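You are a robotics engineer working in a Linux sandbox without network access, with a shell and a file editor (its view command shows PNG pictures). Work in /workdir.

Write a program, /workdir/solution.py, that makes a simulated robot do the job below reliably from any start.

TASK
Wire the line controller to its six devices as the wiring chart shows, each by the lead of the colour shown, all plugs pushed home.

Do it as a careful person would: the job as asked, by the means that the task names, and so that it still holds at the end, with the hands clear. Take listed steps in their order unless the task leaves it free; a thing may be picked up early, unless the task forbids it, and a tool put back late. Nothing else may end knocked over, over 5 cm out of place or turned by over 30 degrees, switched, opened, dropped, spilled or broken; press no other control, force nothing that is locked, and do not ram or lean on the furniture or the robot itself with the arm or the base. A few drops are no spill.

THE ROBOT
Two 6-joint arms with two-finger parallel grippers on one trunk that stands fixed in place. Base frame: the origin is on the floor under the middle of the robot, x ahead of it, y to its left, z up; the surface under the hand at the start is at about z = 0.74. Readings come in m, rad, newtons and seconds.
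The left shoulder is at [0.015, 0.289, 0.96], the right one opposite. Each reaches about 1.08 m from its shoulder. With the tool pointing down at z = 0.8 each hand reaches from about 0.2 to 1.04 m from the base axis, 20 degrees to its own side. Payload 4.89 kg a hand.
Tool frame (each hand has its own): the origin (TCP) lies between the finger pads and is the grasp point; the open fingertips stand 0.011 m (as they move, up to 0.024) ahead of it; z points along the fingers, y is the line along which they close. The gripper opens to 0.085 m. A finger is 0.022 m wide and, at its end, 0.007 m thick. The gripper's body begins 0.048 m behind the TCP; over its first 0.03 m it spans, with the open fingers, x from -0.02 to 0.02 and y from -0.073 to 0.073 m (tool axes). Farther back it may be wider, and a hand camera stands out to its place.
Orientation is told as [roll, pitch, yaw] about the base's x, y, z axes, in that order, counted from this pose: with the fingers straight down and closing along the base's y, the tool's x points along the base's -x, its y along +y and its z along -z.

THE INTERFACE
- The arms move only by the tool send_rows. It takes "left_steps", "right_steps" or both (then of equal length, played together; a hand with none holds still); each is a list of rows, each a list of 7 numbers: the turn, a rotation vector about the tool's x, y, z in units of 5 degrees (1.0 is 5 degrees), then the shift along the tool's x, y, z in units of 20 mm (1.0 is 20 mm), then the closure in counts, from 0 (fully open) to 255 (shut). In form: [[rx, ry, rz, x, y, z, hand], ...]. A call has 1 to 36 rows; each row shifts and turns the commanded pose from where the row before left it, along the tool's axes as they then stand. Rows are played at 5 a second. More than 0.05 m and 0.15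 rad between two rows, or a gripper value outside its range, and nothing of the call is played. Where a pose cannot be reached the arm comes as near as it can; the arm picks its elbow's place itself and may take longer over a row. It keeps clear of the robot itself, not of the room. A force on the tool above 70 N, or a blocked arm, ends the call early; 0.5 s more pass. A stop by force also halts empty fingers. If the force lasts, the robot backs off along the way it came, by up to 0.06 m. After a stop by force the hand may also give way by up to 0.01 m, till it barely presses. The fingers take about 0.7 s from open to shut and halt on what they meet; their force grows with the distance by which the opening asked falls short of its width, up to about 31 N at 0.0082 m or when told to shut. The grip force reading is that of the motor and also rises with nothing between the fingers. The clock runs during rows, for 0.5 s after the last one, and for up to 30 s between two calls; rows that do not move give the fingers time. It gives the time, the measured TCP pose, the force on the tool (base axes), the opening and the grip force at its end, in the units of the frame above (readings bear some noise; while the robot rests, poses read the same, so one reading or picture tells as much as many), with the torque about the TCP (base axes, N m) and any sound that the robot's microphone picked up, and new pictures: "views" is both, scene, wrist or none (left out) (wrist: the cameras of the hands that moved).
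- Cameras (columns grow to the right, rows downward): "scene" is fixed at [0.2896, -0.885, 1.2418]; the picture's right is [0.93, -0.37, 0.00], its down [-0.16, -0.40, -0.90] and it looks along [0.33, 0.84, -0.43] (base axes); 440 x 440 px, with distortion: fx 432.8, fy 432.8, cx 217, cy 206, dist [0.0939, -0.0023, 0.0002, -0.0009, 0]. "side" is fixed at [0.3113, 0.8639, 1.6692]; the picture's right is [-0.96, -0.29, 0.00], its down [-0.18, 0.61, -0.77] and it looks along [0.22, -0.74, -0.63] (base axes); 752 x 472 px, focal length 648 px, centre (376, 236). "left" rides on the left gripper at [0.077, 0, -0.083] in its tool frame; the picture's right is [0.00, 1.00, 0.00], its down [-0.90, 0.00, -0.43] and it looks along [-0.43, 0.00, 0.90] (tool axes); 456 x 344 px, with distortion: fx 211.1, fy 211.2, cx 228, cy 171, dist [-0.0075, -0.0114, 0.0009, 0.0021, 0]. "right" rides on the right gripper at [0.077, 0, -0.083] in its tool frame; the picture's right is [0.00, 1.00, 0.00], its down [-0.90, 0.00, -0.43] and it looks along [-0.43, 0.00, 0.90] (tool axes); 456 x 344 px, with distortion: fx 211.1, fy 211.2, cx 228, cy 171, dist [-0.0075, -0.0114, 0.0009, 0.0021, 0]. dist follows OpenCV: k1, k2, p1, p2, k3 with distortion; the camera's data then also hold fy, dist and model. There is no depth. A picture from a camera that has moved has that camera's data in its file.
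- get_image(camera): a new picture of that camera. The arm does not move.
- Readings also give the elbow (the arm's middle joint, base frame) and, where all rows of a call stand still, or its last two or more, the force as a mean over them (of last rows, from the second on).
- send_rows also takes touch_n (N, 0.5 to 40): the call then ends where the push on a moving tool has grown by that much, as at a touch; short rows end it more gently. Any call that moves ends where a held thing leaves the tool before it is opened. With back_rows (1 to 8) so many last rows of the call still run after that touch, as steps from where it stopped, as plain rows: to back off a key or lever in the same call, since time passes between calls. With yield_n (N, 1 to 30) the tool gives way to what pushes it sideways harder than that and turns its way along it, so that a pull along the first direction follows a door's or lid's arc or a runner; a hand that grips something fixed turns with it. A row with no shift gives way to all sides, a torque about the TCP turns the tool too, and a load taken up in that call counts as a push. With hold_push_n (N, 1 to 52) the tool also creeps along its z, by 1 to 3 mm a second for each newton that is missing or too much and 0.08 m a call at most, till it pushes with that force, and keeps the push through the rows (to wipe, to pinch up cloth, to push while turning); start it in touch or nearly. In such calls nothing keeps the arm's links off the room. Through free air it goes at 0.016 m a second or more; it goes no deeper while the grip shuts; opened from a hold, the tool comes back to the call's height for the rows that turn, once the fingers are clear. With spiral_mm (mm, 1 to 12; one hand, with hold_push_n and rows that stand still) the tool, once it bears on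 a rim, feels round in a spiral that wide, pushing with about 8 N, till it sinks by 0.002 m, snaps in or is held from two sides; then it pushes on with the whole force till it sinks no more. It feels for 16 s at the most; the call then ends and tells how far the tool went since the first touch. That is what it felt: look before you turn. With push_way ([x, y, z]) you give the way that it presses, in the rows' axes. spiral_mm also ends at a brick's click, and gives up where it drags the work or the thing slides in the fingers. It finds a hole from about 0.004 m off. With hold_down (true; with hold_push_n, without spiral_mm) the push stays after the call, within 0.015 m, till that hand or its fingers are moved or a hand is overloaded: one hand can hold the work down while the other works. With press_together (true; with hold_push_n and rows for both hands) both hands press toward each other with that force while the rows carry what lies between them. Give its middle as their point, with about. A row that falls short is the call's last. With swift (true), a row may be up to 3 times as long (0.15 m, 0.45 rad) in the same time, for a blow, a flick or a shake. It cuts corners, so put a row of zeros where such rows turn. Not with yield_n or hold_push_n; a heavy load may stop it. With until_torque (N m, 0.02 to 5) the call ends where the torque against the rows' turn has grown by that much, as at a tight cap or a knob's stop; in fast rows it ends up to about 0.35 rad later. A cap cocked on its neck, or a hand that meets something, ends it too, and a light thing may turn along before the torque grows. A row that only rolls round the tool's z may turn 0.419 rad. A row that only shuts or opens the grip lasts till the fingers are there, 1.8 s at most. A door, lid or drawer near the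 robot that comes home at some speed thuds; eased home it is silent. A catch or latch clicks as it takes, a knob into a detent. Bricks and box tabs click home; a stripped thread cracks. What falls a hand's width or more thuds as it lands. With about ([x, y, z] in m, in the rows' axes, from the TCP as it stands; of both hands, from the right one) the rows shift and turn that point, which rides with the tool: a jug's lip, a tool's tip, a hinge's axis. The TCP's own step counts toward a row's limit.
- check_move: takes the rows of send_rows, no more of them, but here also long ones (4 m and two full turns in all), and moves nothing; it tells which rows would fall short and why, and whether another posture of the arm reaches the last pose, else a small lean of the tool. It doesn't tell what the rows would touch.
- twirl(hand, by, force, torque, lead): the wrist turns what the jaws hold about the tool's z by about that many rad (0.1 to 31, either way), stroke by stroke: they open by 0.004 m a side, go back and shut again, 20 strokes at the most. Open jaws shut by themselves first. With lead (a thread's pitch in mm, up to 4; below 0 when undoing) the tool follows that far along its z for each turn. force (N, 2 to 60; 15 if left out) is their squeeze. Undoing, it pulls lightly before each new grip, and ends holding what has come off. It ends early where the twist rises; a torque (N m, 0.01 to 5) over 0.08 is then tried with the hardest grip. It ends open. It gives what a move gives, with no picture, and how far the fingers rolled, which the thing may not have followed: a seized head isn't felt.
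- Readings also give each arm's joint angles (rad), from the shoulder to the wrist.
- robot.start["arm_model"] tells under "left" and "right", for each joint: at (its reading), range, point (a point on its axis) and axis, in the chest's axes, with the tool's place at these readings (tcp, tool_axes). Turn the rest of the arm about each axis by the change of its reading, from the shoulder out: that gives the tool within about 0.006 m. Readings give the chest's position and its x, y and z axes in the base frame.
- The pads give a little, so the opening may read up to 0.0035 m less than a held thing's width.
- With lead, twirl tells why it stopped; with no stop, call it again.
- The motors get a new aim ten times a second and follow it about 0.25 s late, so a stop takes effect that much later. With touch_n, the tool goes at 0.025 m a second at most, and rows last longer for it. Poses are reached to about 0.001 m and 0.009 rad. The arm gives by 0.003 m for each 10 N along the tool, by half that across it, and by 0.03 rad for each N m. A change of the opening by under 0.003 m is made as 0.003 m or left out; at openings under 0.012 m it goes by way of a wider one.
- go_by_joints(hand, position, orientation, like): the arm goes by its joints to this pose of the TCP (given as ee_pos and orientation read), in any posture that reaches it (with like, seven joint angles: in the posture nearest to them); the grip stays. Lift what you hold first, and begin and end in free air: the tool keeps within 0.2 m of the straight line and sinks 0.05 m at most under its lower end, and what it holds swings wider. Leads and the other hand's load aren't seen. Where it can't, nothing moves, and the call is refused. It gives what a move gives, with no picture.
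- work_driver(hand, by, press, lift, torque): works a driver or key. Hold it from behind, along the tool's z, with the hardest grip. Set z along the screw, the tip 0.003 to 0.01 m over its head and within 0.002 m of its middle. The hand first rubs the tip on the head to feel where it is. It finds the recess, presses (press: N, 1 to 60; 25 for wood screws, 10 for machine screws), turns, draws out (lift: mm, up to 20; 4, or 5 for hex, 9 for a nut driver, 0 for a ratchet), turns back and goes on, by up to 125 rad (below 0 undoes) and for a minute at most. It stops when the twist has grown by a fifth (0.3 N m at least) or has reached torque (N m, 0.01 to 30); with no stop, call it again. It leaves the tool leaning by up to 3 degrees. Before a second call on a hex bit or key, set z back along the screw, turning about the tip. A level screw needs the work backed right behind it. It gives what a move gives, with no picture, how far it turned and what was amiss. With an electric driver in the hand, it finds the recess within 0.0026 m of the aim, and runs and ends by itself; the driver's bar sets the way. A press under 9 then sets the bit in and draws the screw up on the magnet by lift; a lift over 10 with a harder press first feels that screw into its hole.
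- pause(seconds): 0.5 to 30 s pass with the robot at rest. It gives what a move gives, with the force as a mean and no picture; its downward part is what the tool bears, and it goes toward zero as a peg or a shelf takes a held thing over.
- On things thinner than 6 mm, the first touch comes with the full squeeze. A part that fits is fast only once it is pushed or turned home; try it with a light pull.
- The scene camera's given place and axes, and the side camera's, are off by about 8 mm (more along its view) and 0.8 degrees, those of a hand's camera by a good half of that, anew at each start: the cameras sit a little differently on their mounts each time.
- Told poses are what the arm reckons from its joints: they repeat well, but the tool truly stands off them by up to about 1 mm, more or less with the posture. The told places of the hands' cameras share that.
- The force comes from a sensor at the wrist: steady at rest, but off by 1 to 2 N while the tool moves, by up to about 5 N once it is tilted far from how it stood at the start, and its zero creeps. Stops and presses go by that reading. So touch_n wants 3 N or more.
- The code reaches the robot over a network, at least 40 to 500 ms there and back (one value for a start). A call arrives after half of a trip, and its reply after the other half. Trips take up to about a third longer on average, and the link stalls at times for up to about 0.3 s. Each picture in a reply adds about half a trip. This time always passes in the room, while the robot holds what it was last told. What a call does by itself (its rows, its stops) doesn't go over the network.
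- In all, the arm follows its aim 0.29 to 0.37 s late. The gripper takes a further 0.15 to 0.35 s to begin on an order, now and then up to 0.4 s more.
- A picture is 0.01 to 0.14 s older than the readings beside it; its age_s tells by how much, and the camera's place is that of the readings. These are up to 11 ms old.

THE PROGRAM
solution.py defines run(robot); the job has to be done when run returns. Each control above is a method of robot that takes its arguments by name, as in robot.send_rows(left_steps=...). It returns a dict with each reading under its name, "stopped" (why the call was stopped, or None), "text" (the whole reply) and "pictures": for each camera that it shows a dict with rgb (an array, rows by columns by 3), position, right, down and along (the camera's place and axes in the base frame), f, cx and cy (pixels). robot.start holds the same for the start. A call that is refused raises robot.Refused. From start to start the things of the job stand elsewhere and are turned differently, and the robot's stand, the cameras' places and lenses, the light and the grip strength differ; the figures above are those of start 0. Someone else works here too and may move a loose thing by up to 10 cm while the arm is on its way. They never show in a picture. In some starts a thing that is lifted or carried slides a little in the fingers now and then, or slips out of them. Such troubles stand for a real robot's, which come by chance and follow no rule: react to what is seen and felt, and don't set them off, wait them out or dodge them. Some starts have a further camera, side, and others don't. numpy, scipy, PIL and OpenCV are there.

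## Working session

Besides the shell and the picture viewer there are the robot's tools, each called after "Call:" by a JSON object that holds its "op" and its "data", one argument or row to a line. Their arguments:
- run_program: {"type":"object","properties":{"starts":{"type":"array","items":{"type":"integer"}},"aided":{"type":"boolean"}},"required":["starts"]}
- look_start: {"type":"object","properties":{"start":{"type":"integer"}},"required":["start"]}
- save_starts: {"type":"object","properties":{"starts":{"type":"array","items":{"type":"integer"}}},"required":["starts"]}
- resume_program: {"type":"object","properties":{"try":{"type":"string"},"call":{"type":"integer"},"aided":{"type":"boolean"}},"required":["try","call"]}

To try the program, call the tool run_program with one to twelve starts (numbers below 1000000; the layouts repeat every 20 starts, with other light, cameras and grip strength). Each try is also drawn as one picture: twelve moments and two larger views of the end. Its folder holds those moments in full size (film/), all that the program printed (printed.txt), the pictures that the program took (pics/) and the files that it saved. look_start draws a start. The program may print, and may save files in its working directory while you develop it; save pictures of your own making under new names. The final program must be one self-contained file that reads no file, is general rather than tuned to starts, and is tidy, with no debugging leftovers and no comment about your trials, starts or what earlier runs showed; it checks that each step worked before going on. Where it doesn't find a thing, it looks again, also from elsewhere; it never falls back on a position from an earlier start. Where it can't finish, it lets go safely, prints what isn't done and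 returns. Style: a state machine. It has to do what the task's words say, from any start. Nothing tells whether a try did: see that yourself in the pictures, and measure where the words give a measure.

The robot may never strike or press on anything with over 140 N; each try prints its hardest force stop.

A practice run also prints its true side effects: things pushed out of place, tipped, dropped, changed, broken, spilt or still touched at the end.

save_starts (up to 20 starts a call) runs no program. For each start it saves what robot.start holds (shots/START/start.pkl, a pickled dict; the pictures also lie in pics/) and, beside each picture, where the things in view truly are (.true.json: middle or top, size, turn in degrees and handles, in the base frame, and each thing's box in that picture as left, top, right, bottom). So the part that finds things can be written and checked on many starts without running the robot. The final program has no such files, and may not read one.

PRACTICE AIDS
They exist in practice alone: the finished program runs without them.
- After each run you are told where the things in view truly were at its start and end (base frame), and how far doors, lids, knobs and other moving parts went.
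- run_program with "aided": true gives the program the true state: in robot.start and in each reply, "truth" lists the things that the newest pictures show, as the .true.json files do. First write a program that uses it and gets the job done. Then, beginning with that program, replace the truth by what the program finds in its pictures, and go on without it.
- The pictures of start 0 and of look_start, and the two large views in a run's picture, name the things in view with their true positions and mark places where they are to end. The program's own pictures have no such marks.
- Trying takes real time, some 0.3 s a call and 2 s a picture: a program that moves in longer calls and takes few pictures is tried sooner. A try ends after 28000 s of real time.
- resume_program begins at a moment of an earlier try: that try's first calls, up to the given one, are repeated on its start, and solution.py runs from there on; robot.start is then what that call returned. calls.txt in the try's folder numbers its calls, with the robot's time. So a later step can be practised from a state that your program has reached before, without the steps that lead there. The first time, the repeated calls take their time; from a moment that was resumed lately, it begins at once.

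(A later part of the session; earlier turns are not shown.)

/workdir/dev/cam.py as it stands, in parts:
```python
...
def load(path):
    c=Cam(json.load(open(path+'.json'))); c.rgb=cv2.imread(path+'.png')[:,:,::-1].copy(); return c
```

```bash
cd /workdir && cat src/d_leads.py src/f_arm.py src/g_plan.py dev/hooks.py dev/build.py dev/lib.py
```

```text
# ---------------------------------------------------------------- plugs and cords

# Lead colours: hue in degrees, its tolerance, and the colour in units of the bench's green.
COLOURS = {'red': (2, 12, (1.50, 0.50, 0.45)), 'orange': (25, 10, (1.75, 0.95, 0.42)),
           'yellow': (53, 13, (1.75, 1.52, 0.52)), 'blue': (217, 16, (0.42, 0.80, 1.55)),
           'purple': (273, 22, (1.02, 0.62, 1.40)), 'white': (None, None, (1.70, 1.68, 1.66))}
BENCH_GREEN = np.array([0.31, 1.0, 0.865], np.float32)
PLUG_RADIUS, HALF_BODY, TO_TIP, TO_CORD = 0.006, 0.014, 0.0235, 0.024


def ramp(value, low, high):
    return np.clip((value - low) / (high - low), 0, 1)


def balance_colours(views, board):
    """Set the camera's white balance from the board's grey plate."""
    samples = []
    for view in views:
        rgb, seen = view.sample(board.to_base(grid((0.035, 0.06, -0.14, 0.14), 0.005, 0.002)), view.raw)
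        samples.append(rgb[seen & (rgb.min(axis=2) > 100)])
    samples = np.concatenate(samples)
    samples = samples[samples.max(axis=1) <= max(250, np.percentile(samples.max(axis=1), 20))]
    grey = np.median(samples / samples.mean(axis=1, keepdims=True), axis=0)
    views[0].camera.balance = (1 / grey).astype(np.float32)


def likeness(shade, colour):
    """How well colours, given in units of the bench's green, match a lead's own (0 to 1)."""
    hue, saturation, value = cv2.split(cv2.cvtColor(shade, cv2.COLOR_RGB2HSV))
    own_hue, tolerance, own = COLOURS[colour]
    if own_hue is None:
        return ramp(saturation, 0.32, 0.18) * ramp(value, 0.95, 1.25)
    off = np.abs((hue - own_hue + 180) % 360 - 180) / tolerance
    return ramp(off, 1.4, 0.8) * ramp(saturation, 0.22, 0.36) * ramp(value / max(own), 0.48, 0.66)


class Plug:
    """A plug as seen: the middle of its body and the way its pin points."""

    def __init__(self, colour, centre, way, score=0.0):
        self.colour, self.centre, self.way, self.score = colour, np.array(centre), unit(way), score

    def along(self, distance):
        return self.centre + distance * self.way


def stencil(alongs, acrosses):
    return np.array([(a, c) for a in alongs for c in acrosses]) * 0.001


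PLUG_PARTS = {'body': stencil((-12.5, -9, -4.5, 0, 4.5, 9, 12.5), (-4, 0, 4)),
              'flank': stencil((-11, -5.5, 0, 5.5, 11), (-8, 8)),
              'ends': stencil((-16.5, 16.5), (-4.5, 4.5)),
              'sleeve': stencil((-16.5, -19, -21), (-1, 1)),
              'pin': stencil((17, 19, 21), (-1, 1)),
              'cord': stencil((-28, -32), (-3, -1.5, 0, 1.5, 3))}


def plug_scores(view, colour, centres, ways):
    """How well a plug at each of these poses matches the picture; 1 is a clean plug on a plain ground."""
    across = np.cross(ways, centres - view.pose()[0])
    across /= np.linalg.norm(across, axis=1, keepdims=True) + 1e-9
    spots = np.concatenate(list(PLUG_PARTS.values()))
    points = centres[:, None] + spots[:, :1] * ways[:, None] + spots[:, 1:] * across[:, None]
    values, seen = view.sample(points, view.layers(colour))
    values[~seen] = 0
    cuts = np.cumsum([len(part) for part in PLUG_PARTS.values()])[:-1]
    own, dark = (dict(zip(PLUG_PARTS, np.split(values[..., k], cuts, axis=1))) for k in (0, 1))
    shape = own['body'].mean(axis=1) - 0.5 * own['flank'].mean(axis=1) - 0.25 * own['ends'].mean(axis=1)
    sleeve = dark['sleeve'].mean(axis=1) - 0.3 * dark['pin'].mean(axis=1)
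    return 0.65 * shape + 0.25 * sleeve + 0.1 * own['cord'].max(axis=1)


def fit_lying_plug(view, colour, centre):
    """The best level pose of a plug near a point."""
    angle = 0.0
    for step, turns in ((0.0025, np.arange(-18, 18) * 10), (0.001, np.arange(-3, 4) * 3.0),
                        (0.0003, np.arange(-3, 4) * 1.0)):
        shifts = grid((-3 * step, 3.5 * step) * 2, 0.0, step).reshape(-1, 3)
        angles = np.repeat(angle + np.radians(turns), len(shifts))
        centres = centre + np.tile(shifts, (len(turns), 1))
        scores = plug_scores(view, colour, centres, np.c_[np.cos(angles), np.sin(angles), 0 * angles])
        best = scores >= scores.max() - (0.004 if step < 0.001 else 0.0)
        best &= np.abs(angles - angles[scores.argmax()]) < 0.2
        centre, angle = centres[best].mean(axis=0), angles[best].mean()
    return Plug(colour, centre, heading(angle), scores.max())


def lying_plugs(view, bench, board, colours, area):
    """The plugs of these colours that lie on the bench within an area of the board's frame."""
    points = board.to_base(grid(area, PLUG_RADIUS, 0.002))
    shown = ~bench.hides(view, points)
    found = []
    for colour in colours:
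        values, seen = view.sample(points, view.layers(colour))
        thick = cv2.GaussianBlur(values[..., 0] * (seen & shown), (0, 0), 2.0)
        peak = cv2.GaussianBlur(thick, (0, 0), 2.0) * (thick > 0.55)
        spots = np.argwhere((peak > 0) & (peak >= cv2.dilate(peak, np.ones((7, 7), np.uint8))))
        spots = sorted(map(tuple, spots), key=lambda spot: abs(peak[spot] - 0.65))[:8]
        found += [fit_lying_plug(view, colour, points[spot]) for spot in spots]
    return distinct([plug for plug in found if plug.score > 0.68])


def distinct(plugs):
    kept = []
    for plug in sorted(plugs, key=lambda plug: -plug.score):
        if all(np.linalg.norm(plug.centre - other.centre) > 0.0105 for other in kept):
            kept.append(plug)
    return kept


def slide_in_fingers(view, plug):
    """How far a held plug has slid toward its pin, by the edge between body and sleeve; None if that is not seen."""
    shifts = np.arange(-0.012, 0.0121, 0.0002)
    across = unit(np.cross(plug.way, plug.centre - view.pose()[0]))
    front = unit(np.cross(plug.way, across))
    spots = np.vstack([stencil((1, 2, 3, 5), (-1.5, 0, 1.5)), stencil((-1, -2, -3, -5), (-1.5, 0, 1.5))])
    points = (plug.along(-HALF_BODY) + 0.005 * front + (shifts[:, None, None] + spots[:, :1]) * plug.way
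              + spots[:, 1:] * across)
    level = cv2.GaussianBlur(view.rgb.max(axis=2), (0, 0), 0.8)
    body, sleeve = (part.mean(axis=1) for part in np.split(view.sample(points, level)[0], 2, axis=1))
    best = (body - sleeve).argmax()
    debug('slide', round(shifts[best], 4), body[best].round(), sleeve[best].round())  # DEV
    return shifts[best] if body[best] > 1.5 * sleeve[best] else None


# ---------------------------------------------------------------- the arms

SLANT = np.radians(45)
OPEN, AJAR, NARROW, SHUT = 0, 175, 194, 255
NARROW_GAP = 0.020
FINGERTIP = np.array([0.0, 0.0, 0.024])
FINGER_CORNER = np.array([-0.011, 0.0, 0.024])


class Mishap(Exception):
    """A move did not go as planned."""


class Pose:
    """A pose of the tool, which never rolls sideways."""

    def __init__(self, place, yaw=0.0, tilt=0.0):
        self.place, self.yaw, self.tilt = np.array(place, float), float(yaw), float(tilt)
        self.axes = tool_axes(yaw, tilt)

    @classmethod
    def putting(cls, point, at, yaw, tilt):
        """The pose that puts a point of the tool's frame at a place."""
        return cls(at - tool_axes(yaw, tilt) @ point, yaw, tilt)

    @classmethod
    def looking(cls, target, distance, yaw, tilt, rise=0.22):
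        """The pose whose camera has the target rise radians off its axis, on the side away from the fingers."""
        ray = np.array([-np.sin(0.445 - rise), 0.0, np.cos(0.445 - rise)])
        return cls.putting(CAMERA_AT + distance * ray, target, yaw, tilt)

    def shifted(self, shift):
        return Pose(self.place + shift, self.yaw, self.tilt)

    def raised(self, height):
        return self.shifted(height * UP)

    def toward(self, other, share):
        return Pose(*((1 - share) * mine + share * its for mine, its in
                      ((self.place, other.place), (self.yaw, other.yaw), (self.tilt, other.tilt))))


class Arm:
    def __init__(self, name, start):
        self.name, self.side = name, SIDE[name]
        self.shoulder = np.array(start['chest position']) + start['arm_model'][name]['point'][0]
        self.rest = Pose([0.36, 0.60 * self.side, BENCH_Z + 0.34])
        self.camera, self.board, self.grip, self.held = Camera(), None, OPEN, None
        self.read(start)
        self.take_bearings(turn_too=True)

    def read(self, reply):
        self.place = np.array(reply[self.name + '_ee_pos'])
        self.axes = Rotation.from_euler('xyz', reply[self.name + '_orientation']).as_matrix() @ DOWN
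        self.force = np.array(reply[self.name + '_wrist_force'])
        self.gap = reply[self.name + '_finger_gap']

    def take_bearings(self, turn_too):
        """Count the next rows from where the tool really stands."""
        if turn_too:
            yaw = np.arctan2(-self.axes[0, 1], self.axes[1, 1])
            self.aim = Pose(self.place, yaw, np.arctan2(self.axes[2, 0], -self.axes[2, 2]))
            self.aim.axes = self.axes
        self.aim = copy.copy(self.aim)
        self.aim.place = self.place

    def reaches(self, *poses):
        for pose in poses:
            fingers = pose.axes[:, 2]
            wrist = pose.place - 0.242 * fingers - self.shoulder
            radius = np.hypot(*wrist[:2])
            if radius < 0.25 or wrist[0] < 0.12 or np.hypot(wrist[0], wrist[1] + 2 * self.shoulder[1]) < 0.35:
                return False
            plane = bearing(wrist) + self.side * np.arcsin(0.127 / radius)
            normal = heading(plane + np.pi / 2)
            span = np.linalg.norm(wrist - (wrist @ normal) * normal - 0.1 * unit(np.cross(fingers, normal)))
            if not 0.2 < span < 0.805 or abs(pose.yaw - plane) > 2.6:
                return False
        return True

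    def first_in_reach(self, poses):
        return next((pose for pose in poses if self.reaches(pose)), None)

    def rows(self, waypoints, step, gentle):
        """Rows through the waypoints; gentle ones gather and lose speed, so that a hanging lead hardly swings."""
        rows = []
        for goal in waypoints:
            origin = self.aim
            turn = np.hypot(goal.yaw - origin.yaw, goal.tilt - origin.tilt)
            count = max(np.linalg.norm(goal.place - origin.place) / step, turn / 0.13, 1)
            shares = np.linspace(0, 1, 1 + int(np.ceil(count * (1.58 if gentle else 1))))[1:]
            for share in (1 - np.cos(np.pi * shares)) / 2 if gentle else shares:
                pose = origin.toward(goal, share)
                twist = Rotation.from_matrix(self.aim.axes.T @ pose.axes).as_rotvec(degrees=True) / 5
                shift = self.aim.axes.T @ (pose.place - self.aim.place) / 0.02
                rows.append([*map(float, twist), *map(float, shift), self.grip])
                self.aim = pose
        return rows

    def holds_plug(self):
        return 0.0105 < self.gap < 0.0137


class Rig:
    """The robot: plays rows for one hand or both, and takes pictures."""

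    def __init__(self, robot):
        self.robot = robot
        self.arms = [Arm(name, robot.start) for name in HANDS]
        self.snapped = False

    def play(self, moves, step=0.045, gentle=False, still=0, pushing=False, **options):
        """Move each arm through its waypoints; tells whether the call ended at a touch."""
        rows = {arm: arm.rows(waypoints, step, gentle) for arm, waypoints in moves.items()}
        count = max(map(len, rows.values())) + still
        for arm in rows:
            rows[arm] += [[0.0] * 6 + [arm.grip]] * (count - len(rows[arm]))
        for first in range(0, count, 36):
            reply = self.robot.send_rows(**{arm.name + '_steps': rows[arm][first:first + 36] for arm in rows}, **options)
            self.snapped |= 'snap' in reply['text']
            for arm in self.arms:
                arm.read(reply)
            trace(self, moves, reply)  # DEV
            if reply['stopped']:
                touched = 'touch_n' in options and 'as was asked' in reply['stopped']
                for arm in self.arms:
                    arm.take_bearings(turn_too=not (touched and arm in rows))
                if touched:
                    return True
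                raise Mishap(reply['stopped'])
        for arm in rows:
            short = np.linalg.norm(arm.place - arm.aim.place) > 0.015
            if short or not pushing:
                arm.take_bearings(turn_too=Rotation.from_matrix(arm.axes.T @ arm.aim.axes).magnitude() > 0.012)
            if short:
                raise Mishap(f'the {arm.name} hand fell short')
        return False

    def go(self, arm, *waypoints, **options):
        return self.play({arm: waypoints}, **options)

    def set_grip(self, arm, grip):
        arm.grip = grip
        self.go(arm, still=4)

    def view(self, arm):
        reply = self.robot.get_image(camera=arm.name)
        keep(self, arm, reply)  # DEV
        return View(reply['pictures'][arm.name], arm.camera, arm.gap)

    def view_from(self, arm, *waypoints):
        self.go(arm, *waypoints, still=2)
        return self.view(arm)


# ---------------------------------------------------------------- room on the bench

BENCH_AREA = (-0.40, 0.32, -0.62, 0.42)
BEFORE_BOARD = (-0.40, 0.0, -0.185, 0.185)
LEAD_LENGTH = 0.418
# Balls that enclose the hand with its fingers nearly shut: x, y, z in the tool's frame, and the radius.
HAND = np.array([(x, side * y, z, radius) for side in (-1, 1) for x, y, z, radius in (
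    (0.0, 0.010, 0.010, 0.012), (0.0, 0.020, -0.015, 0.018), (0.0, 0.040, -0.050, 0.026), (0.0, 0.035, -0.085, 0.032),
    (-0.035, 0.010, -0.095, 0.026), (0.077, 0.008, -0.095, 0.028), (0.0, 0.0, -0.150, 0.050), (0.0, 0.0, -0.242, 0.080))])


class Bench:
    """What stands on the bench, and where its top was last seen bare."""
    STEP = 0.004

    def __init__(self, board, chart):
        self.board, self.chart = board, chart
        self.points = board.to_base(grid(BENCH_AREA, 0.003, self.STEP))
        self.cluttered = np.ones(self.points.shape[:2], np.float32)
        self.filled = set()

    def note(self, view):
        rgb, seen = view.sample(self.points)
        rays = self.points - view.pose()[0]
        seen &= np.hypot(rays[..., 0], rays[..., 1]) < -1.1 * rays[..., 2]
        self.cluttered[seen] = ramp(greenness(rgb), 0.9, 0.4)[seen]

    def clutter(self, points):
        cells = np.round((self.board.to_local(points)[..., :2] - BENCH_AREA[::2]) / self.STEP).astype(int)
        inside = ((cells >= 0) & (cells < self.cluttered.shape)).all(axis=-1)
        cells[~inside] = 0
        return np.where(inside, self.cluttered[cells[..., 0], cells[..., 1]], 1.0)

    def hides(self, view, points):
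        """Which of these points lie under the board or the chart, or are hidden by them."""
        local, eye = self.board.to_local(points), self.board.to_local(view.pose()[0])
        hidden = within(local, PLATE, -0.004)
        for box, top in ((DEVICE_ROW, DEVICE_TOP), (CONTROLLER, PORT_TOP)):
            for z in (top / 3, top * 2 / 3, top):
                hidden |= within(local + (eye - local) * (z - local[..., 2:]) / (eye[2] - local[..., 2:]), box)
        return hidden | within(self.chart.to_local(points), (-0.005, 1.0, -CHART_HALF_WIDTH, CHART_HALF_WIDTH), 0.01)

    def clearance(self, pose):
        """The least room between the hand and the board, the plugs that stand in it, or the chart."""
        balls = pose.place + HAND[:, :3] @ pose.axes.T
        boxes = [(PLATE, 0.006), (DEVICE_ROW, DEVICE_TOP), ((-0.074, -0.044, *DEVICE_ROW[2:]), 0.058), (CONTROLLER, PORT_TOP)]
        boxes += [((x - 0.012, x + 0.012, y - 0.012, y + 0.012), z + 0.055) for x, y, z in SOCKETS[sorted(self.filled)]]
        local = self.board.to_local(balls)
        gaps = [np.linalg.norm(local - np.clip(local, [*box[::2], -1], [*box[1::2], top]), axis=1) for box, top in boxes]
        local = self.chart.to_local(balls) @ Rotation.from_euler('y', CHART_LEAN).as_matrix()
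        gaps.append(np.linalg.norm(local - np.clip(local, [0, -CHART_HALF_WIDTH, -1], [1, CHART_HALF_WIDTH, 0.31]), axis=1) - 0.01)
        return (np.min(gaps, axis=0) - HAND[:, 3]).min()


def beside(centres, ways, spots):
    """Points at (along, across) offsets from level plugs; one row of points for each plug."""
    centres, ways = np.atleast_2d(centres)[:, None], np.atleast_2d(ways)[:, None]
    return centres + spots[:, :1] * ways + spots[:, 1:] * np.cross(UP, ways)


def slanted_grasp(plug):
    """The fingers' lowest corner on the bench a little behind the plug's middle, the hand leaning over its cord."""
    return Pose.putting(FINGER_CORNER, plug.along(-0.005) - PLUG_RADIUS * UP, bearing(-plug.way), SLANT)


def upright_grasp(plug):
    """The fingers straight down round the plug, turned the shorter way."""
    yaw = bearing(-plug.way)
    return Pose.putting(FINGERTIP, plug.centre - PLUG_RADIUS * UP, yaw if abs(yaw) < 1.9 else bearing(plug.way), 0.0)


def finger_room(view, plug, grasp):
    """The best sideways shift of a grasp, and how much lies where the fingers then come down and close."""
    alongs = range(-13, 4, 2) if grasp.tilt else range(-12, 13, 2)
    options = []
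    for shift in (0, -2.5, 2.5):
        acrosses = [side * across for side in (-1, 1) for across in np.arange(8.5, 18 + side * shift)]
        rgb, seen = view.sample(beside(plug.centre - 0.002 * UP, plug.way, stencil(alongs, acrosses)))
        options.append((np.where(seen, ramp(greenness(rgb), 0.7, 0.2), 1.0).mean() + 0.008 * abs(shift), shift))
    clutter, shift = min(options)
    return grasp.shifted(0.001 * shift * np.cross(UP, plug.way)), clutter


def held_aloft(arm, spot, height, yaw):
    """A pose that holds a plug high over a spot, leaning toward the shoulder as far as the reach asks."""
    place = np.r_[spot[:2], BENCH_Z + height + 0.02]
    outward = bearing(place - arm.shoulder)
    return arm.first_in_reach(Pose(place, yaw + turn * (outward - yaw), -lean * SLANT)
                              for turn, lean in ((0, 0), (0, 0.5), (0, 1), (0.5, 1), (1, 1)))




import pickle, time
np.set_printoptions(suppress=True, linewidth=200, precision=4)
LOG, CLOCK, NPIC = [], [0.0], [0]
PEEK = __PEEK__
def debug(*a): print(f'[{CLOCK[0]:.0f}]', *a)
def trace(rig, moves, reply):
    CLOCK[0] = reply['clock']
    extra = [l for l in reply['text'].split('\n') if l and not l.startswith(('left', 'right', 'clock', 'chest'))]
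    for arm in moves:
        print(f"   {reply['clock']:.1f} {arm.name[0]} {arm.place} y{np.degrees(arm.aim.yaw):.0f} t{np.degrees(arm.aim.tilt):.0f} e{((arm.place - arm.aim.place) * 1000).round(1)} F{arm.force} g{arm.gap}", reply['stopped'] or '', extra or '')
def keep(rig, arm, reply):
    NPIC[0] += 1
    LOG.append(dict(arm=arm.name, picture=reply['pictures'][arm.name], gap=arm.gap, mount=arm.camera.mount, balance=arm.camera.balance, clock=CLOCK[0], place=arm.place, axes=arm.axes,
                    held=arm.held and (arm.held.colour, arm.held.centre, arm.held.way), board=arm.board and [*arm.board.origin, arm.board.yaw], truth=reply.get('truth')))
    cv2.imwrite(f'v{len(LOG) - 1:03d}.jpg', reply['pictures'][arm.name]['rgb'][..., ::-1], [1, 93])
    debug('view', len(LOG) - 1)
def peek(job, name):
    if PEEK:
        cam = 'side' if 'side' in job.rig.robot.start['pictures'] else 'scene'
        r = job.rig.robot.get_image(camera=cam)
        cv2.imwrite(f'k{CLOCK[0]:04.0f}_{name}.jpg', r['pictures'][cam]['rgb'][..., ::-1], [1, 93])
def dump(job):
    pickle.dump(LOG, open('log.pkl', 'wb'))
    print('\n' * 30, 'END', round(CLOCK[0]), 'filled', sorted(job.bench.filled) if job.bench else None, 'looks', [w.looks for w in job.wires])
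import glob,sys,re
mode=sys.argv[1] if len(sys.argv)>1 else 'dev'
s=''.join(open(f).read() for f in sorted(glob.glob('/workdir/src/*.py')))
if mode=='final': s=''.join(l for l in s.splitlines(True) if not l.rstrip().endswith('# DEV'))
else: s+=open('/workdir/dev/hooks.py').read().replace('__PEEK__',str(mode=='peek'))
compile(s,'solution.py','exec'); open('/workdir/solution.py','w').write(s); print(len(s.splitlines()),'lines')
import glob,pickle,sys,time,json
def debug(*a): print(*a)
for f in sorted(glob.glob('/workdir/src/*.py')): exec(compile(open(f).read(),f,'exec'))
def save(name,rgb,scale=1):
    im=np.clip(rgb,0,255).astype(np.uint8)
    if scale!=1: im=cv2.resize(im,None,fx=scale,fy=scale,interpolation=cv2.INTER_CUBIC)
    cv2.imwrite('/workdir/tmp/'+name+'.png',im[...,::-1] if im.ndim==3 else im)
def survey(s):
    log=pickle.load(open(f'/workdir/runs/006_start{s}/log.pkl','rb')); b,c=pickle.load(open('/workdir/tmp/cal.pkl','rb'))[s]
    cams={h:Camera() for h in HANDS}
    for h in HANDS: cams[h].mount,cams[h].balance=c[h]
    return [{h:View(p,cams[h],0.085) for h,p in o['pictures'].items()} for o in log],Frame(*b),log
np.set_printoptions(suppress=True,linewidth=200,precision=4)
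```

```bash
cd /workdir && cat src/h_job.py
```

```text
# ---------------------------------------------------------------- the job

SAFE_HEIGHT, HANG_HEIGHT = 0.22, 0.52
PIN_LENGTH = 0.0094


class GiveUp(Exception):
    """The job cannot be finished."""


class Wire:
    """One row of the chart. Its device's socket is filled first, then its port."""

    def __init__(self, port, colour, device):
        self.colour, self.device, self.port = colour, device, 6 + port
        self.port_arm = None
        self.looks = 0


class Job:
    """The state machine: each state does one step, checks it, and returns the next state."""

    def __init__(self, robot):
        self.rig = Rig(robot)
        self.arms = self.rig.arms
        self.board = self.bench = self.wire = self.arm = self.plug = self.grasp = None
        self.board_views, self.wires, self.to_park, self.sightings, self.misses = [], [], [], [], []

    # -- getting to know the bench

    def find_board(self):
        for x in (0.62, 0.74, 0.50):
            self.rig.play({arm: [Pose.looking(np.array([x, 0.24 * arm.side, BENCH_Z]), 0.38, 0.0, 0.1)]
                           for arm in self.arms}, still=2)
            self.board = spot_board([self.rig.view(arm) for arm in self.arms])
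            if self.board:
                return self.measure_board
        raise GiveUp('the board was not found')

    def measure_board(self):
        middle = self.board.to_base([0.06, 0.0, PORT_TOP])
        stands = [(1.2, 0.0), (0.5, -0.45), (0.0, 0.15), (-0.8, 0.0), (-0.3, -0.3), (0.8, 0.1), (0.2, -0.1)]
        for arm in self.arms:
            self.use(arm)
            views, outward = [], bearing(middle - arm.shoulder)
            for turn, tilt in stands:
                pose = arm.first_in_reach(Pose.looking(middle, 0.26, outward + turn * arm.side, tilt - lean)
                                          for lean in (0.0, 0.2, 0.4, 0.6))
                if arm.board is None and pose:
                    views.append(self.rig.view_from(arm, pose))
                    arm.board = calibrate(views, self.board) if len(views) > 3 else None
            if arm.board is None:
                raise GiveUp(f'the {arm.name} camera did not make out the sockets')
            balance_colours(views, arm.board)
            self.board, self.board_views = arm.board, views
        return self.study_chart

    def study_chart(self):
        target = self.board.to_base([0.27, 0.02, 0.12])
        for distance in (0.33, 0.38, 0.30):
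            view = self.rig.view_from(self.arm, Pose.looking(target, distance, self.board.yaw, -0.85, rise=0.26))
            chart = locate_chart(view, self.board)
            if chart is None:
                continue
            target = chart.to_base(chart_spots((0,), (60,)).mean(axis=(0, 1)))
            rows = read_chart(view, chart, self.board_views, self.board)
            if rows:
                self.wires = [Wire(port, *row) for port, row in enumerate(rows)]
                self.bench = Bench(self.board, chart)
                print('chart:', ', '.join(f'port {w.port - 5} {w.colour} to device {w.device + 1}' for w in self.wires))
                return self.plan_work
        raise GiveUp('the chart could not be read')

    def plan_work(self):
        """Leads that lie before or on the board go aside first, unless such a lead is the first to be wired."""
        self.scan(COLOURS)
        spots = {wire: [self.board.to_local([plug.centre, plug.along(-0.19)]) for plug in self.sightings
                        if plug.colour == wire.colour] for wire in self.wires}
        self.to_park = [wire for wire in self.wires if spots[wire]
                        and within(np.mean(spots[wire], axis=0), (-0.4, 0.1, -0.165, 0.165)).any()]
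        first = min(self.wires, key=lambda wire: abs(wire.port - 8.4) - 2 * (wire in self.to_park))
        self.to_park = [wire for wire in self.to_park if wire is not first]
        for wire in self.wires:
            wire.port_arm = self.arms[wire.port > first.port or (wire is first and wire.port > 8)]
        self.wires.sort(key=lambda wire: (wire is not first, wire.port > first.port, abs(wire.port - first.port)))
        debug('order', [w.colour for w in self.wires], 'park', [w.colour for w in self.to_park])  # DEV
        return self.next_plug

    # -- taking a plug

    def next_plug(self):
        waiting = self.to_park + [wire for wire in self.wires if wire.port not in self.bench.filled]
        if not waiting:
            return self.finish
        self.wire = waiting[0]
        return self.find_plug

    def find_plug(self):
        wire = self.wire
        wire.looks += 1
        if wire.looks > 8:
            raise GiveUp(f'the {wire.colour} lead could not be wired')
        if not self.seen_plugs():
            self.scan([wire.colour])
        if not self.seen_plugs():
            return self.find_plug
        hint = max(self.seen_plugs(), key=lambda plug: plug.score - self.missed(plug))
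        arms = sorted(self.arms, key=lambda arm: (not self.suits(arm, hint), np.linalg.norm(hint.centre - arm.shoulder)))
        self.use(arms[0])
        view = self.look_at(hint)
        options = []
        for plug in self.seen_plugs():
            if np.linalg.norm(plug.centre - hint.centre) < 0.06:
                for grasp in [upright_grasp(plug)] + [slanted_grasp(plug)] * self.suits(self.arm, plug):
                    grasp, clutter = finger_room(view, plug, grasp)
                    if self.arm.reaches(grasp, grasp.raised(0.1)):
                        cost = clutter * (4 if grasp.tilt else 1.5) + 0.5 * (grasp.tilt == 0) - plug.score + self.missed(plug, grasp.tilt)
                        cost += 30 * max(0.0, -self.bench.clearance(grasp))
                        debug('option', plug.centre, round(np.degrees(bearing(plug.way))), round(plug.score, 2), grasp.tilt > 0, round(clutter, 2), round(cost, 2))  # DEV
                        options.append((cost, plug, grasp))
        if not options:
            return self.find_plug
        _, self.plug, self.grasp = min(options, key=lambda option: option[0])
        return self.take_plug

    def take_plug(self):
        arm, plug, grasp = self.arm, self.plug, self.grasp
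        arm.grip = NARROW
        self.rig.go(arm, grasp.raised(0.11), grasp.raised(0.018))
        self.rig.go(arm, grasp.raised(-0.006), step=0.002, touch_n=4)
        height = arm.place[2] - grasp.place[2]
        debug('touch at', round(height * 1000, 1))  # DEV
        if height < (0.0025 if grasp.tilt else 0.0055):
            centre = plug.centre + height * UP
            self.rig.go(arm, arm.aim.raised(0.0005))
            self.rig.set_grip(arm, SHUT)
            if arm.holds_plug():
                level = np.array([1, 0, 1])
                arm.held = Plug(plug.colour, level * ((centre - arm.place) @ arm.axes), level * (plug.way @ arm.axes))
                debug('held', arm.held.centre, arm.held.way)  # DEV
                self.sightings = [other for other in self.sightings if other.colour != plug.colour]
                if grasp.tilt == 0:
                    return self.lay_out
                return self.carry_to_port if self.tethered() else self.carry_to_device
        self.misses.append((plug, grasp.tilt))
        self.let_go()
        return self.find_plug

    # -- carrying it

    def lay_out(self):
        """Lay the held plug where it can be taken at a slant, and a loose lead straight behind it."""
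        arm = self.arm
        plug, pose, aloft = self.place_to_lay()
        if self.tethered():
            self.rig.go(arm, arm.aim.raised(0.12), pose.raised(0.12), pose.raised(0.012))
        else:
            self.hoist(aloft)
            self.rig.go(arm, aloft.raised(0.44 - HANG_HEIGHT), aloft.toward(pose, 0.2).raised(-0.05),
                        pose.shifted(0.07 * UP - 0.03 * plug.way), pose.raised(0.012), step=0.035)
        self.rig.go(arm, pose.raised(-0.006), step=0.002, touch_n=4)
        self.rig.go(arm, arm.aim.raised(0.001))
        self.let_go()
        self.sightings.append(plug)
        if self.wire in self.to_park:
            self.to_park.remove(self.wire)
        return self.next_plug

    def carry_to_device(self):
        """Let the lead hang, and trail its other plug to a bare place before the board."""
        aloft, seat, _ = self.route(self.arm)
        self.hoist(aloft)
        over = seat.raised(0.185)
        self.rig.go(self.arm, aloft.raised(0.44 - HANG_HEIGHT), aloft.toward(over, 0.2).raised(-0.09), over, step=0.035)
        peek(self, 'trailed')  # DEV
        return self.push_in

    def carry_to_port(self):
        """Lift the plug over its twin, so that the slack falls between the devices and the controller."""
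        arm, seat = self.arm, self.port_pose(self.arm)
        apex = seat.shifted(arm.board.to_base(SOCKETS[self.wire.device]) - arm.board.to_base(SOCKETS[self.wire.port]))
        apex = arm.first_in_reach(apex.raised(height) for height in (0.27, 0.22, 0.17)) or apex.raised(0.13)
        self.rig.go(arm, arm.aim.raised(0.12), apex, seat.raised(0.13), step=0.035)
        peek(self, 'lifted')  # DEV
        return self.push_in

    # -- plugging it in

    def push_in(self):
        arm = self.arm
        index = self.wire.port if self.tethered() else self.wire.device
        mouth, yaw = arm.board.to_base(SOCKETS[index]), arm.aim.yaw
        view = self.rig.view_from(arm, Pose.putting(arm.held.along(TO_TIP), mouth + 0.05 * UP, yaw, -SLANT))
        slide = slide_in_fingers(view, self.held_plug())
        tip = arm.held.along(TO_TIP + (slide or 0.0))
        seat = Pose.putting(tip, mouth, yaw, -SLANT)
        self.rig.go(arm, seat.raised(0.005), step=0.02, still=2)
        debug('hover error', (arm.place + arm.axes @ tip - mouth - 0.005 * UP) * 1000)  # DEV
        seat, rest = seat.shifted((seat.axes - arm.axes) @ tip), arm.force[2]
        self.rig.snapped = False
        for shift in [(0, 0), (1.5, 0), (-1.5, 0), (0, 1.5), (0, -1.5), (3, 0), (-3, 0)]:
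            aim = seat.shifted(turn_z(yaw) @ [*shift, 0] * 0.001)
            self.rig.go(arm, aim.raised(0.003), aim.raised(-0.004), step=0.002, still=2, pushing=True)
            depth, push = mouth[2] - (arm.place + arm.axes @ tip)[2], arm.force[2] - rest
            debug('probe', index, shift, 'depth', round(depth * 1000, 1), 'push', round(push, 1))  # DEV
            if depth > 0.0017:
                for goal in (0.008, 0.013, 0.016):
                    self.rig.go(arm, aim.raised(-goal), step=0.002, still=2, pushing=True)
                    depth, push = mouth[2] - (arm.place + arm.axes @ tip)[2], arm.force[2] - rest
                    debug('push', goal, 'depth', round(depth * 1000, 1), 'push', round(push, 1), self.rig.snapped)  # DEV
                    if self.rig.snapped and push > 5:
                        break
                if self.rig.snapped:
                    self.rig.go(arm, aim.raised(-depth))
                    self.bench.filled.add(index)
                    return self.leave_plug
            self.rig.go(arm, aim.raised(0.003), step=0.004)
        peek(self, 'failed')  # DEV
        self.rig.go(arm, seat.raised(0.13))
        return self.lay_out

    def leave_plug(self):
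        arm = self.arm
        self.rig.set_grip(arm, AJAR)
        arm.held = None
        back = arm.aim.shifted(-0.07 * arm.aim.axes[:, 2])
        self.rig.go(arm, back, back.raised(0.13), step=0.03)
        peek(self, 'left')  # DEV
        if self.wire.port not in self.bench.filled:
            self.sightings.append(self.tail)
        return self.next_plug

    def recover(self):
        """After a mishap: let go of what is left in the hand, rise, and look again."""
        if self.bench is None:
            raise GiveUp('the hands could not move freely')
        if self.arm.held and self.arm.holds_plug():
            self.rig.go(self.arm, self.arm.aim.raised(0.03))
            return self.lay_out
        self.let_go()
        self.sightings = [plug for plug in self.sightings if plug.colour != self.wire.colour]
        return self.next_plug

    def finish(self):
        self.use(self.arms[1])  # DEV
        self.rig.view_from(self.arm, Pose.looking(self.board.to_base([0.06, 0.0, PORT_TOP]), 0.26, 0.0, -0.3))  # DEV
        self.use(None)
        return None

    # -- moves that the states share

    def use(self, arm):
        """Make one arm the working one, and send the other out of its way."""
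        idle = [other for other in self.arms if other is not arm and np.linalg.norm(other.place - other.rest.place) > 0.02]
        if idle:
            self.rig.play({other: self.way_to(other, other.rest) for other in idle})
        self.arm = arm

    @staticmethod
    def way_to(arm, pose):
        """Waypoints to a pose that pass over everything on the bench."""
        lifts = [max(0.0, BENCH_Z + SAFE_HEIGHT - end.place[2]) for end in (arm.aim, pose)]
        if np.linalg.norm(arm.place - pose.place) < 0.12:
            return [pose]
        return [end.raised(lift) for end, lift in zip((arm.aim, pose), lifts) if lift > 0.01] + [pose]

    def let_go(self):
        arm = self.arm
        self.rig.set_grip(arm, NARROW)
        arm.held = None
        self.rig.go(arm, arm.aim.raised(max(0.01, BENCH_Z + 0.14 - arm.place[2])))

    def hoist(self, aloft):
        """Lift the held lead clear of everything, then carry it over to a pose."""
        arm = self.arm
        spots = [aloft.toward(arm.aim, share).place for share in (1.0, 0.8, 0.6, 0.3, 0.0)]
        above = next(filter(None, (held_aloft(arm, spot, HANG_HEIGHT, arm.aim.yaw) for spot in spots)), aloft)
        self.rig.go(arm, arm.aim.raised(0.12), above)
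        self.rig.go(arm, aloft, gentle=True, still=2)
        peek(self, 'aloft')  # DEV

    def scan(self, colours):
        """Look the bench over with both hands."""
        self.sightings = [plug for plug in self.sightings if plug.colour not in colours]
        for x in (0.0, -0.2):
            for arm in self.arms:
                arm.grip = OPEN
            poses = {arm: Pose.looking(self.board.to_base([x, 0.27 * arm.side, 0.0]), 0.34, 0.0, 0.15) for arm in self.arms}
            self.rig.play({arm: self.way_to(arm, pose) for arm, pose in poses.items()}, still=2)
            for arm in self.arms:
                view = self.rig.view(arm)
                self.bench.note(view)
                area = (max(x - 0.22, BENCH_AREA[0]), x + 0.28, *((-0.08, 0.46) if arm.side > 0 else (-0.62, 0.08)))
                self.sightings += lying_plugs(view, self.bench, arm.board, colours, area)
        self.sightings = distinct(self.sightings)
        debug('scan', [(p.colour, p.centre[:2].round(3).tolist(), round(float(p.score), 2)) for p in self.sightings])  # DEV

    def look_at(self, hint):
        """Look closely at where a plug was seen, and note the plugs of its colour that lie there now."""
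        arm = self.arm
        yaw = upright_grasp(hint).yaw
        poses = [Pose.looking(hint.centre, 0.24, turn * yaw, tilt) for tilt in (0.2, -0.1, -0.4) for turn in (1, 0)]
        arm.grip = OPEN
        view = self.rig.view_from(arm, *self.way_to(arm, arm.first_in_reach(poses) or poses[-1]))
        self.bench.note(view)
        x, y, _ = self.board.to_local(hint.centre)
        self.sightings = [plug for plug in self.sightings
                          if plug.colour != hint.colour or np.linalg.norm(plug.centre - hint.centre) > 0.1]
        self.sightings += lying_plugs(view, self.bench, arm.board, [hint.colour], (x - 0.14, x + 0.14, y - 0.14, y + 0.14))
        return view

    # -- judging what can be done

    def tethered(self):
        return self.wire.device in self.bench.filled

    def seen_plugs(self):
        return [plug for plug in self.sightings if plug.colour == self.wire.colour]

    def missed(self, plug, tilt=None):
        """A penalty for the grasps that have failed at this place."""
        return 0.6 * sum(np.linalg.norm(plug.centre - other.centre) < 0.01 and tilt in (None, tried) for other, tried in self.misses)

    def held_plug(self):
        arm = self.arm
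        return Plug(arm.held.colour, arm.place + arm.axes @ arm.held.centre, arm.axes @ arm.held.way)

    def suits(self, arm, plug):
        """Whether this arm can take the plug at a slant as it lies, and put it in."""
        return self.wire not in self.to_park and self.can_slant(arm, plug) and (
            arm is self.wire.port_arm if self.tethered() else self.route(arm) is not None)

    def can_slant(self, arm, plug):
        grasp = slanted_grasp(plug)
        return bool(abs(grasp.yaw) < 2.0 and arm.reaches(grasp, grasp.raised(0.12)) and self.bench.clearance(grasp) > 0.006)

    def port_pose(self, arm):
        """At a port the hand leans along the row, over the ports that are still empty."""
        return Pose.putting(FINGERTIP, arm.board.to_base(SOCKETS[self.wire.port] + 0.02 * UP), arm.board.yaw - arm.side * np.pi / 2, -SLANT)

    def route(self, arm):
        """Where the arm lets the lead down, and how it stands at the device; None if it cannot."""
        socket, options = arm.board.to_base(SOCKETS[self.wire.device]), []
        for angle in np.radians([-50, -35, -22, 22, 35, 50]):
            way = heading(self.board.yaw + np.pi - angle)
            tail = Plug(self.wire.colour, np.r_[socket[:2], BENCH_Z + PLUG_RADIUS] + 0.27 * way, way)
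            seat = Pose.putting(FINGERTIP, socket + 0.02 * UP, self.board.yaw + np.sign(angle) * 1.05 - angle, -SLANT)
            aloft = held_aloft(arm, tail.along(0.06), HANG_HEIGHT, seat.yaw)
            if aloft and arm.reaches(seat, seat.raised(0.185)) and self.can_slant(self.wire.port_arm, tail):
                clutter = self.bench.clutter(beside(tail.centre, way, stencil(range(-60, 81, 5), range(-40, 41, 5)))).mean()
                options.append((5 * clutter + abs(angle - 0.6 * self.wire.port_arm.side) / 5, aloft, seat, tail))
        if not options:
            return None
        best = min(options, key=lambda option: option[0])[1:]
        self.tail = best[2]
        return best

    def place_to_lay(self):
        """A bare place for the held plug: the plug there, the hand's pose there, and its pose over the lead's far end."""
        arm, parking = self.arm, self.wire in self.to_park
        if self.tethered():
            angles = self.board.yaw + np.pi + np.radians(np.repeat(np.arange(-60, 61, 10), 3))
            ways = np.array([heading(angle) for angle in angles])
            centres = self.board.to_base(SOCKETS[self.wire.device] * [1, 1, 0] + PLUG_RADIUS * UP) + ways * np.resize([0.23, 0.26, 0.29], (len(ways), 1))
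            costs = 0.2 * np.abs(angles - np.pi + 0.5 * self.wire.port_arm.side)
        else:
            spots = self.board.to_base(grid((-0.32, -0.04, -0.52, 0.38), PLUG_RADIUS, 0.02).reshape(-1, 3))
            angles = np.repeat(np.pi + np.radians(np.arange(-105, 106, 15)), len(spots))
            centres, ways = np.resize(spots, (len(angles), 3)), np.c_[np.cos(angles), np.sin(angles), 0 * angles]
            lanes = beside(centres, ways, stencil(range(-440, -20, 6), (-15, 0, 15)))
            local = self.board.to_local(lanes)
            barred = within(local, PLATE, 0.02) | (local[..., 0] > 0.17) | (local[..., 0] < -0.36) | (within(local, BEFORE_BOARD) & parking)
            costs = 100.0 * barred.any(axis=1) + 3 * self.bench.clutter(lanes).mean(axis=1)
            costs += 3 * self.bench.clutter(beside(centres, ways, stencil(range(-450, -370, 8), range(-32, 33, 8)))).mean(axis=1)
            costs += 0.3 * np.linalg.norm(centres - self.board.to_base([-0.22, 0.0, 0.0]), axis=1) * (not parking)
        costs += 8 * self.bench.clutter(beside(centres, ways, stencil(range(-50, 41, 6), range(-36, 37, 6)))).mean(axis=1)
        tilt = np.arctan2(arm.held.way[2], abs(arm.held.way[0])) * np.sign(arm.held.way[0])
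        for choice in np.argsort(costs)[:400]:
            plug = Plug(self.wire.colour, centres[choice], ways[choice])
            pose = Pose.putting(arm.held.centre, plug.centre, bearing(-np.sign(arm.held.way[0]) * plug.way), tilt)
            aloft = self.tethered() or held_aloft(arm, plug.along(-0.43), HANG_HEIGHT, pose.yaw)
            if aloft and arm.reaches(pose, pose.raised(0.12)) and self.bench.clearance(pose) > 0.01 and (
                    parking or any(self.suits(other, plug) for other in self.arms)):
                debug('lay at', plug.centre, round(np.degrees(bearing(plug.way))), round(costs[choice], 2))  # DEV
                return plug, pose, aloft
        raise GiveUp('there is no room to lay a lead down')


def run(robot):
    job = Job(robot)
    state = job.find_board
    while state:
        debug('==', state.__name__, job.wire and job.wire.colour, job.arm and job.arm.name)  # DEV
        try:
            state = state()
        except Mishap as mishap:
            print('mishap:', mishap)
            state = job.recover
        except GiveUp as reason:
            print('not done:', reason)
            state = None
    dump(job)  # DEV
```

View /workdir/start0/pics/000_side.png

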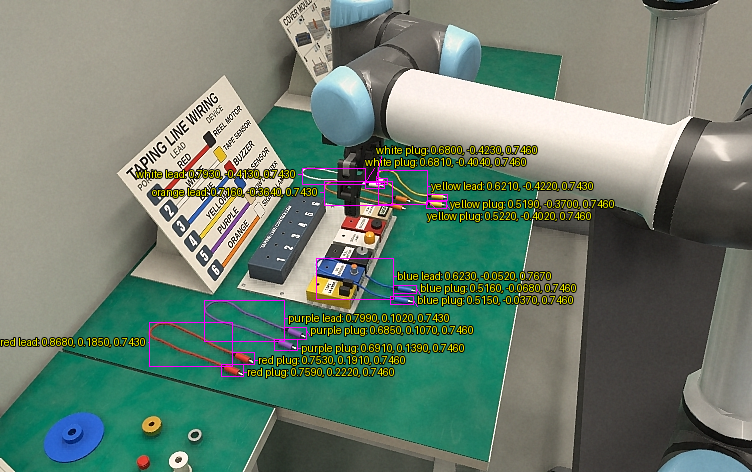

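```bash
cd /workdir && python -c "
import json
d=json.load(open('shots/0/pics/000_side.true.json'))
for t in (d if isinstance(d,list) else d.get('things',d)): print(t)
" | head -30; ls runs/010_start1 | head -80; grep -n "probe\|push\|slide\|hover\|held" runs/010_start1/printed.txt | head -60
```

```text
{'name': 'red lead', 'centre': [0.868, 0.185, 0.743], 'corners': [[0.774, 0.187, 0.746], [0.942, 0.157, 0.742], [0.95, 0.185, 0.742], [0.78, 0.218, 0.746]], 'top_z': 0.746, 'box': [149, 322, 232, 366]}
{'name': 'red plug', 'centre': [0.759, 0.222, 0.746], 'size': [0.012, 0.012, 0.048], 'yaw': -101.0, 'tilt': 90, 'foot_top_z': [0.74, 0.752], 'box': [221, 364, 243, 376]}
{'name': 'red plug', 'centre': [0.753, 0.191, 0.746], 'size': [0.012, 0.012, 0.048], 'yaw': -101.0, 'tilt': 90, 'foot_top_z': [0.74, 0.752], 'box': [232, 352, 254, 364]}
{'name': 'white lead', 'centre': [0.793, -0.413, 0.743], 'corners': [[0.701, -0.424, 0.746], [0.87, -0.426, 0.742], [0.871, -0.401, 0.742], [0.703, -0.404, 0.746]], 'top_z': 0.746, 'box': [302, 168, 365, 184]}
{'name': 'white plug', 'centre': [0.681, -0.404, 0.746], 'size': [0.012, 0.012, 0.048], 'yaw': -89.0, 'tilt': 90, 'foot_top_z': [0.74, 0.752], 'box': [365, 182, 384, 188]}
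{'name': 'white plug', 'centre': [0.68, -0.423, 0.746], 'size': [0.012, 0.012, 0.048], 'yaw': -92.0, 'tilt': 90, 'foot_top_z': [0.74, 0.752], 'box': [376, 178, 387, 184]}
{'name': 'blue lead', 'centre': [0.623, -0.052, 0.767], 'corners': [[0.537, -0.036, 0.746], [0.538, -0.067, 0.746], [0.691, -0.073, 0.78], [0.687, -0.029, 0.792]], 'top_z': 0.793, 'box': [316, 258, 393, 299]}
{'name': 'blue plug', 'centre': [0.515, -0.037, 0.746], 'size': [0.012, 0.012, 0.048], 'yaw': -88.0, 'tilt': 90, 'foot_top_z': [0.74, 0.752], 'box': [390, 296, 413, 304]}
{'name': 'blue plug', 'centre': [0.516, -0.068, 0.746], 'size': [0.012, 0.012, 0.048], 'yaw': -88.0, 'tilt': 90, 'foot_top_z': [0.74, 0.752], 'box': [393, 285, 416, 293]}
{'name': 'yellow lead', 'centre': [0.621, -0.422, 0.743], 'corners': [[0.544, -0.399, 0.746], [0.67, -0.48, 0.742], [0.69, -0.454, 0.742], [0.541, -0.367, 0.746]], 'top_z': 0.746, 'box': [378, 170, 427, 204]}
{'name': 'yellow plug', 'centre': [0.519, -0.37, 0.746], 'size': [0.012, 0.012, 0.048], 'yaw': -84.0, 'tilt': 90, 'foot_top_z': [0.74, 0.752], 'box': [426, 201, 446, 208]}
{'name': 'yellow plug', 'centre': [0.522, -0.402, 0.746], 'size': [0.012, 0.012, 0.048], 'yaw': -84.0, 'tilt': 90, 'foot_top_z': [0.74, 0.752], 'box': [427, 194, 447, 200]}
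{'name': 'purple lead', 'centre': [0.799, 0.102, 0.743], 'corners': [[0.706, 0.103, 0.746], [0.869, 0.073, 0.742], [0.879, 0.1, 0.742], [0.712, 0.135, 0.746]], 'top_z': 0.746, 'box': [204, 300, 284, 341]}
{'name': 'purple plug', 'centre': [0.691, 0.139, 0.746], 'size': [0.012, 0.012, 0.048], 'yaw': -101.0, 'tilt': 90, 'foot_top_z': [0.74, 0.752], 'box': [274, 339, 297, 350]}
{'name': 'purple plug', 'centre': [0.685, 0.107, 0.746], 'size': [0.012, 0.012, 0.048], 'yaw': -101.0, 'tilt': 90, 'foot_top_z': [0.74, 0.752], 'box': [284, 327, 306, 339]}
{'name': 'orange lead', 'centre': [0.716, -0.364, 0.743], 'corners': [[0.624, -0.368, 0.746], [0.788, -0.389, 0.742], [0.796, -0.361, 0.742], [0.627, -0.336, 0.746]], 'top_z': 0.746, 'box': [324, 181, 392, 205]}
calls.txt
film
film.png
k0072_aloft.jpg
k0109_aloft.jpg
k0142_aloft.jpg
k0146_trailed.jpg
k0194_failed.jpg
k0205_aloft.jpg
k0236_aloft.jpg
k0241_trailed.jpg
k0271_failed.jpg
k0282_aloft.jpg
k0314_aloft.jpg
k0318_trailed.jpg
k0348_failed.jpg
k0358_aloft.jpg
k0402_aloft.jpg
k0437_aloft.jpg
k0441_trailed.jpg
k0471_failed.jpg
k0482_aloft.jpg
k0522_aloft.jpg
k0553_aloft.jpg
k0557_trailed.jpg
k0587_failed.jpg
k0599_aloft.jpg
log.pkl
pics
printed.txt
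solution.py
v000.jpg
v001.jpg
v002.jpg
v003.jpg
v004.jpg
v005.jpg
v006.jpg
v007.jpg
v008.jpg
v009.jpg
v010.jpg
v011.jpg
v012.jpg
v013.jpg
v014.jpg
v015.jpg
v016.jpg
v017.jpg
v018.jpg
v019.jpg
v020.jpg
v021.jpg
v022.jpg
v023.jpg
v024.jpg
v025.jpg
v026.jpg
v027.jpg
v028.jpg
58:[64] held [ 0.0008 -0.      0.0182] [ 1.    -0.     0.002]
82:[99] held [0.0005 0.     0.0193] [ 1.  0. -0.]
104:[132] held [-0.0037 -0.      0.0232] [ 0.706  -0.      0.7082]
109:[146] == push_in blue left
112:[148] slide -0.0002 68.0 12.0
114:[150] hover error [0.3993 0.5701 0.3138]
116:[153] probe 4 (0, 0) depth 1.6 push 4.0
119:[156] probe 4 (1.5, 0) depth 0.5 push 6.4
122:[160] probe 4 (-1.5, 0) depth 1.7 push 4.3
124:[162] push 0.008 depth 2.5 push 10.7 False
126:[164] push 0.013 depth 2.7 push 18.0 False
128:[165] push 0.016 depth 3.5 push 23.1 False
131:[170] probe 4 (0, 1.5) depth 1.8 push 4.7
133:[171] push 0.008 depth 2.8 push 10.3 False
135:[173] push 0.013 depth 3.6 push 17.4 False
137:[175] push 0.016 depth 4.3 push 23.1 False
140:[179] probe 4 (0, -1.5) depth 0.2 push 6.5
143:[183] probe 4 (3, 0) depth 0.0 push 6.7
146:[187] probe 4 (-3, 0) depth 1.8 push 4.7
148:[188] push 0.008 depth 2.7 push 10.5 False
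150:[190] push 0.013 depth 2.9 push 18.0 False
152:[192] push 0.016 depth 2.9 push 22.9 False
176:[229] held [-0.0028  0.      0.0239] [0.7074 0.     0.7068]
181:[241] == push_in blue left
184:[243] slide -0.0008 93.0 28.0
186:[245] hover error [0.7317 0.1112 0.4504]
188:[247] probe 4 (0, 0) depth 0.8 push 6.6
191:[251] probe 4 (1.5, 0) depth 0.7 push 5.0
194:[254] probe 4 (-1.5, 0) depth 0.4 push 4.5
197:[258] probe 4 (0, 1.5) depth 1.0 push 5.3
200:[262] probe 4 (0, -1.5) depth -0.7 push 8.4
203:[266] probe 4 (3, 0) depth -0.9 push 8.1
206:[270] probe 4 (-3, 0) depth -1.2 push 10.7
230:[307] held [-0.0031  0.      0.0236] [ 0.7109 -0.      0.7033]
235:[318] == push_in blue left
238:[321] slide 0.0004 103.0 35.0
240:[323] hover error [-0.0384  0.0784  0.5844]
242:[325] probe 4 (0, 0) depth 1.3 push 6.3
245:[329] probe 4 (1.5, 0) depth 1.0 push 4.8
248:[333] probe 4 (-1.5, 0) depth -0.1 push 6.6
251:[336] probe 4 (0, 1.5) depth 0.8 push 4.5
254:[340] probe 4 (0, -1.5) depth -0.9 push 8.3
257:[343] probe 4 (3, 0) depth -0.9 push 10.0
260:[347] probe 4 (-3, 0) depth -0.9 push 8.0
284:[390] held [ 0.0001 -0.      0.0184] [-1.     0.    -0.002]
306:[430] held [-0.0032 -0.      0.0246] [ 0.7095 -0.      0.7047]
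311:[441] == push_in blue right
314:[444] slide -0.002 93.0 32.0
316:[446] hover error [0.4695 0.2572 0.0961]
318:[448] probe 4 (0, 0) depth 1.4 push 5.5
321:[452] probe 4 (1.5, 0) depth 1.1 push 4.8
324:[455] probe 4 (-1.5, 0) depth 1.3 push 5.1
327:[459] probe 4 (0, 1.5) depth 0.9 push 4.7
330:[463] probe 4 (0, -1.5) depth 0.9 push 5.2
333:[466] probe 4 (3, 0) depth -0.4 push 7.9
336:[470] probe 4 (-3, 0) depth 1.7 push 5.1
360:[513] held [-0.0002 -0.      0.0181] [ 1.    -0.    -0.002]
382:[546] held [-0.0034  0.      0.0242] [ 0.7095 -0.      0.7047]
387:[557] == push_in blue left
390:[560] slide -0.0002 98.0 26.0
```

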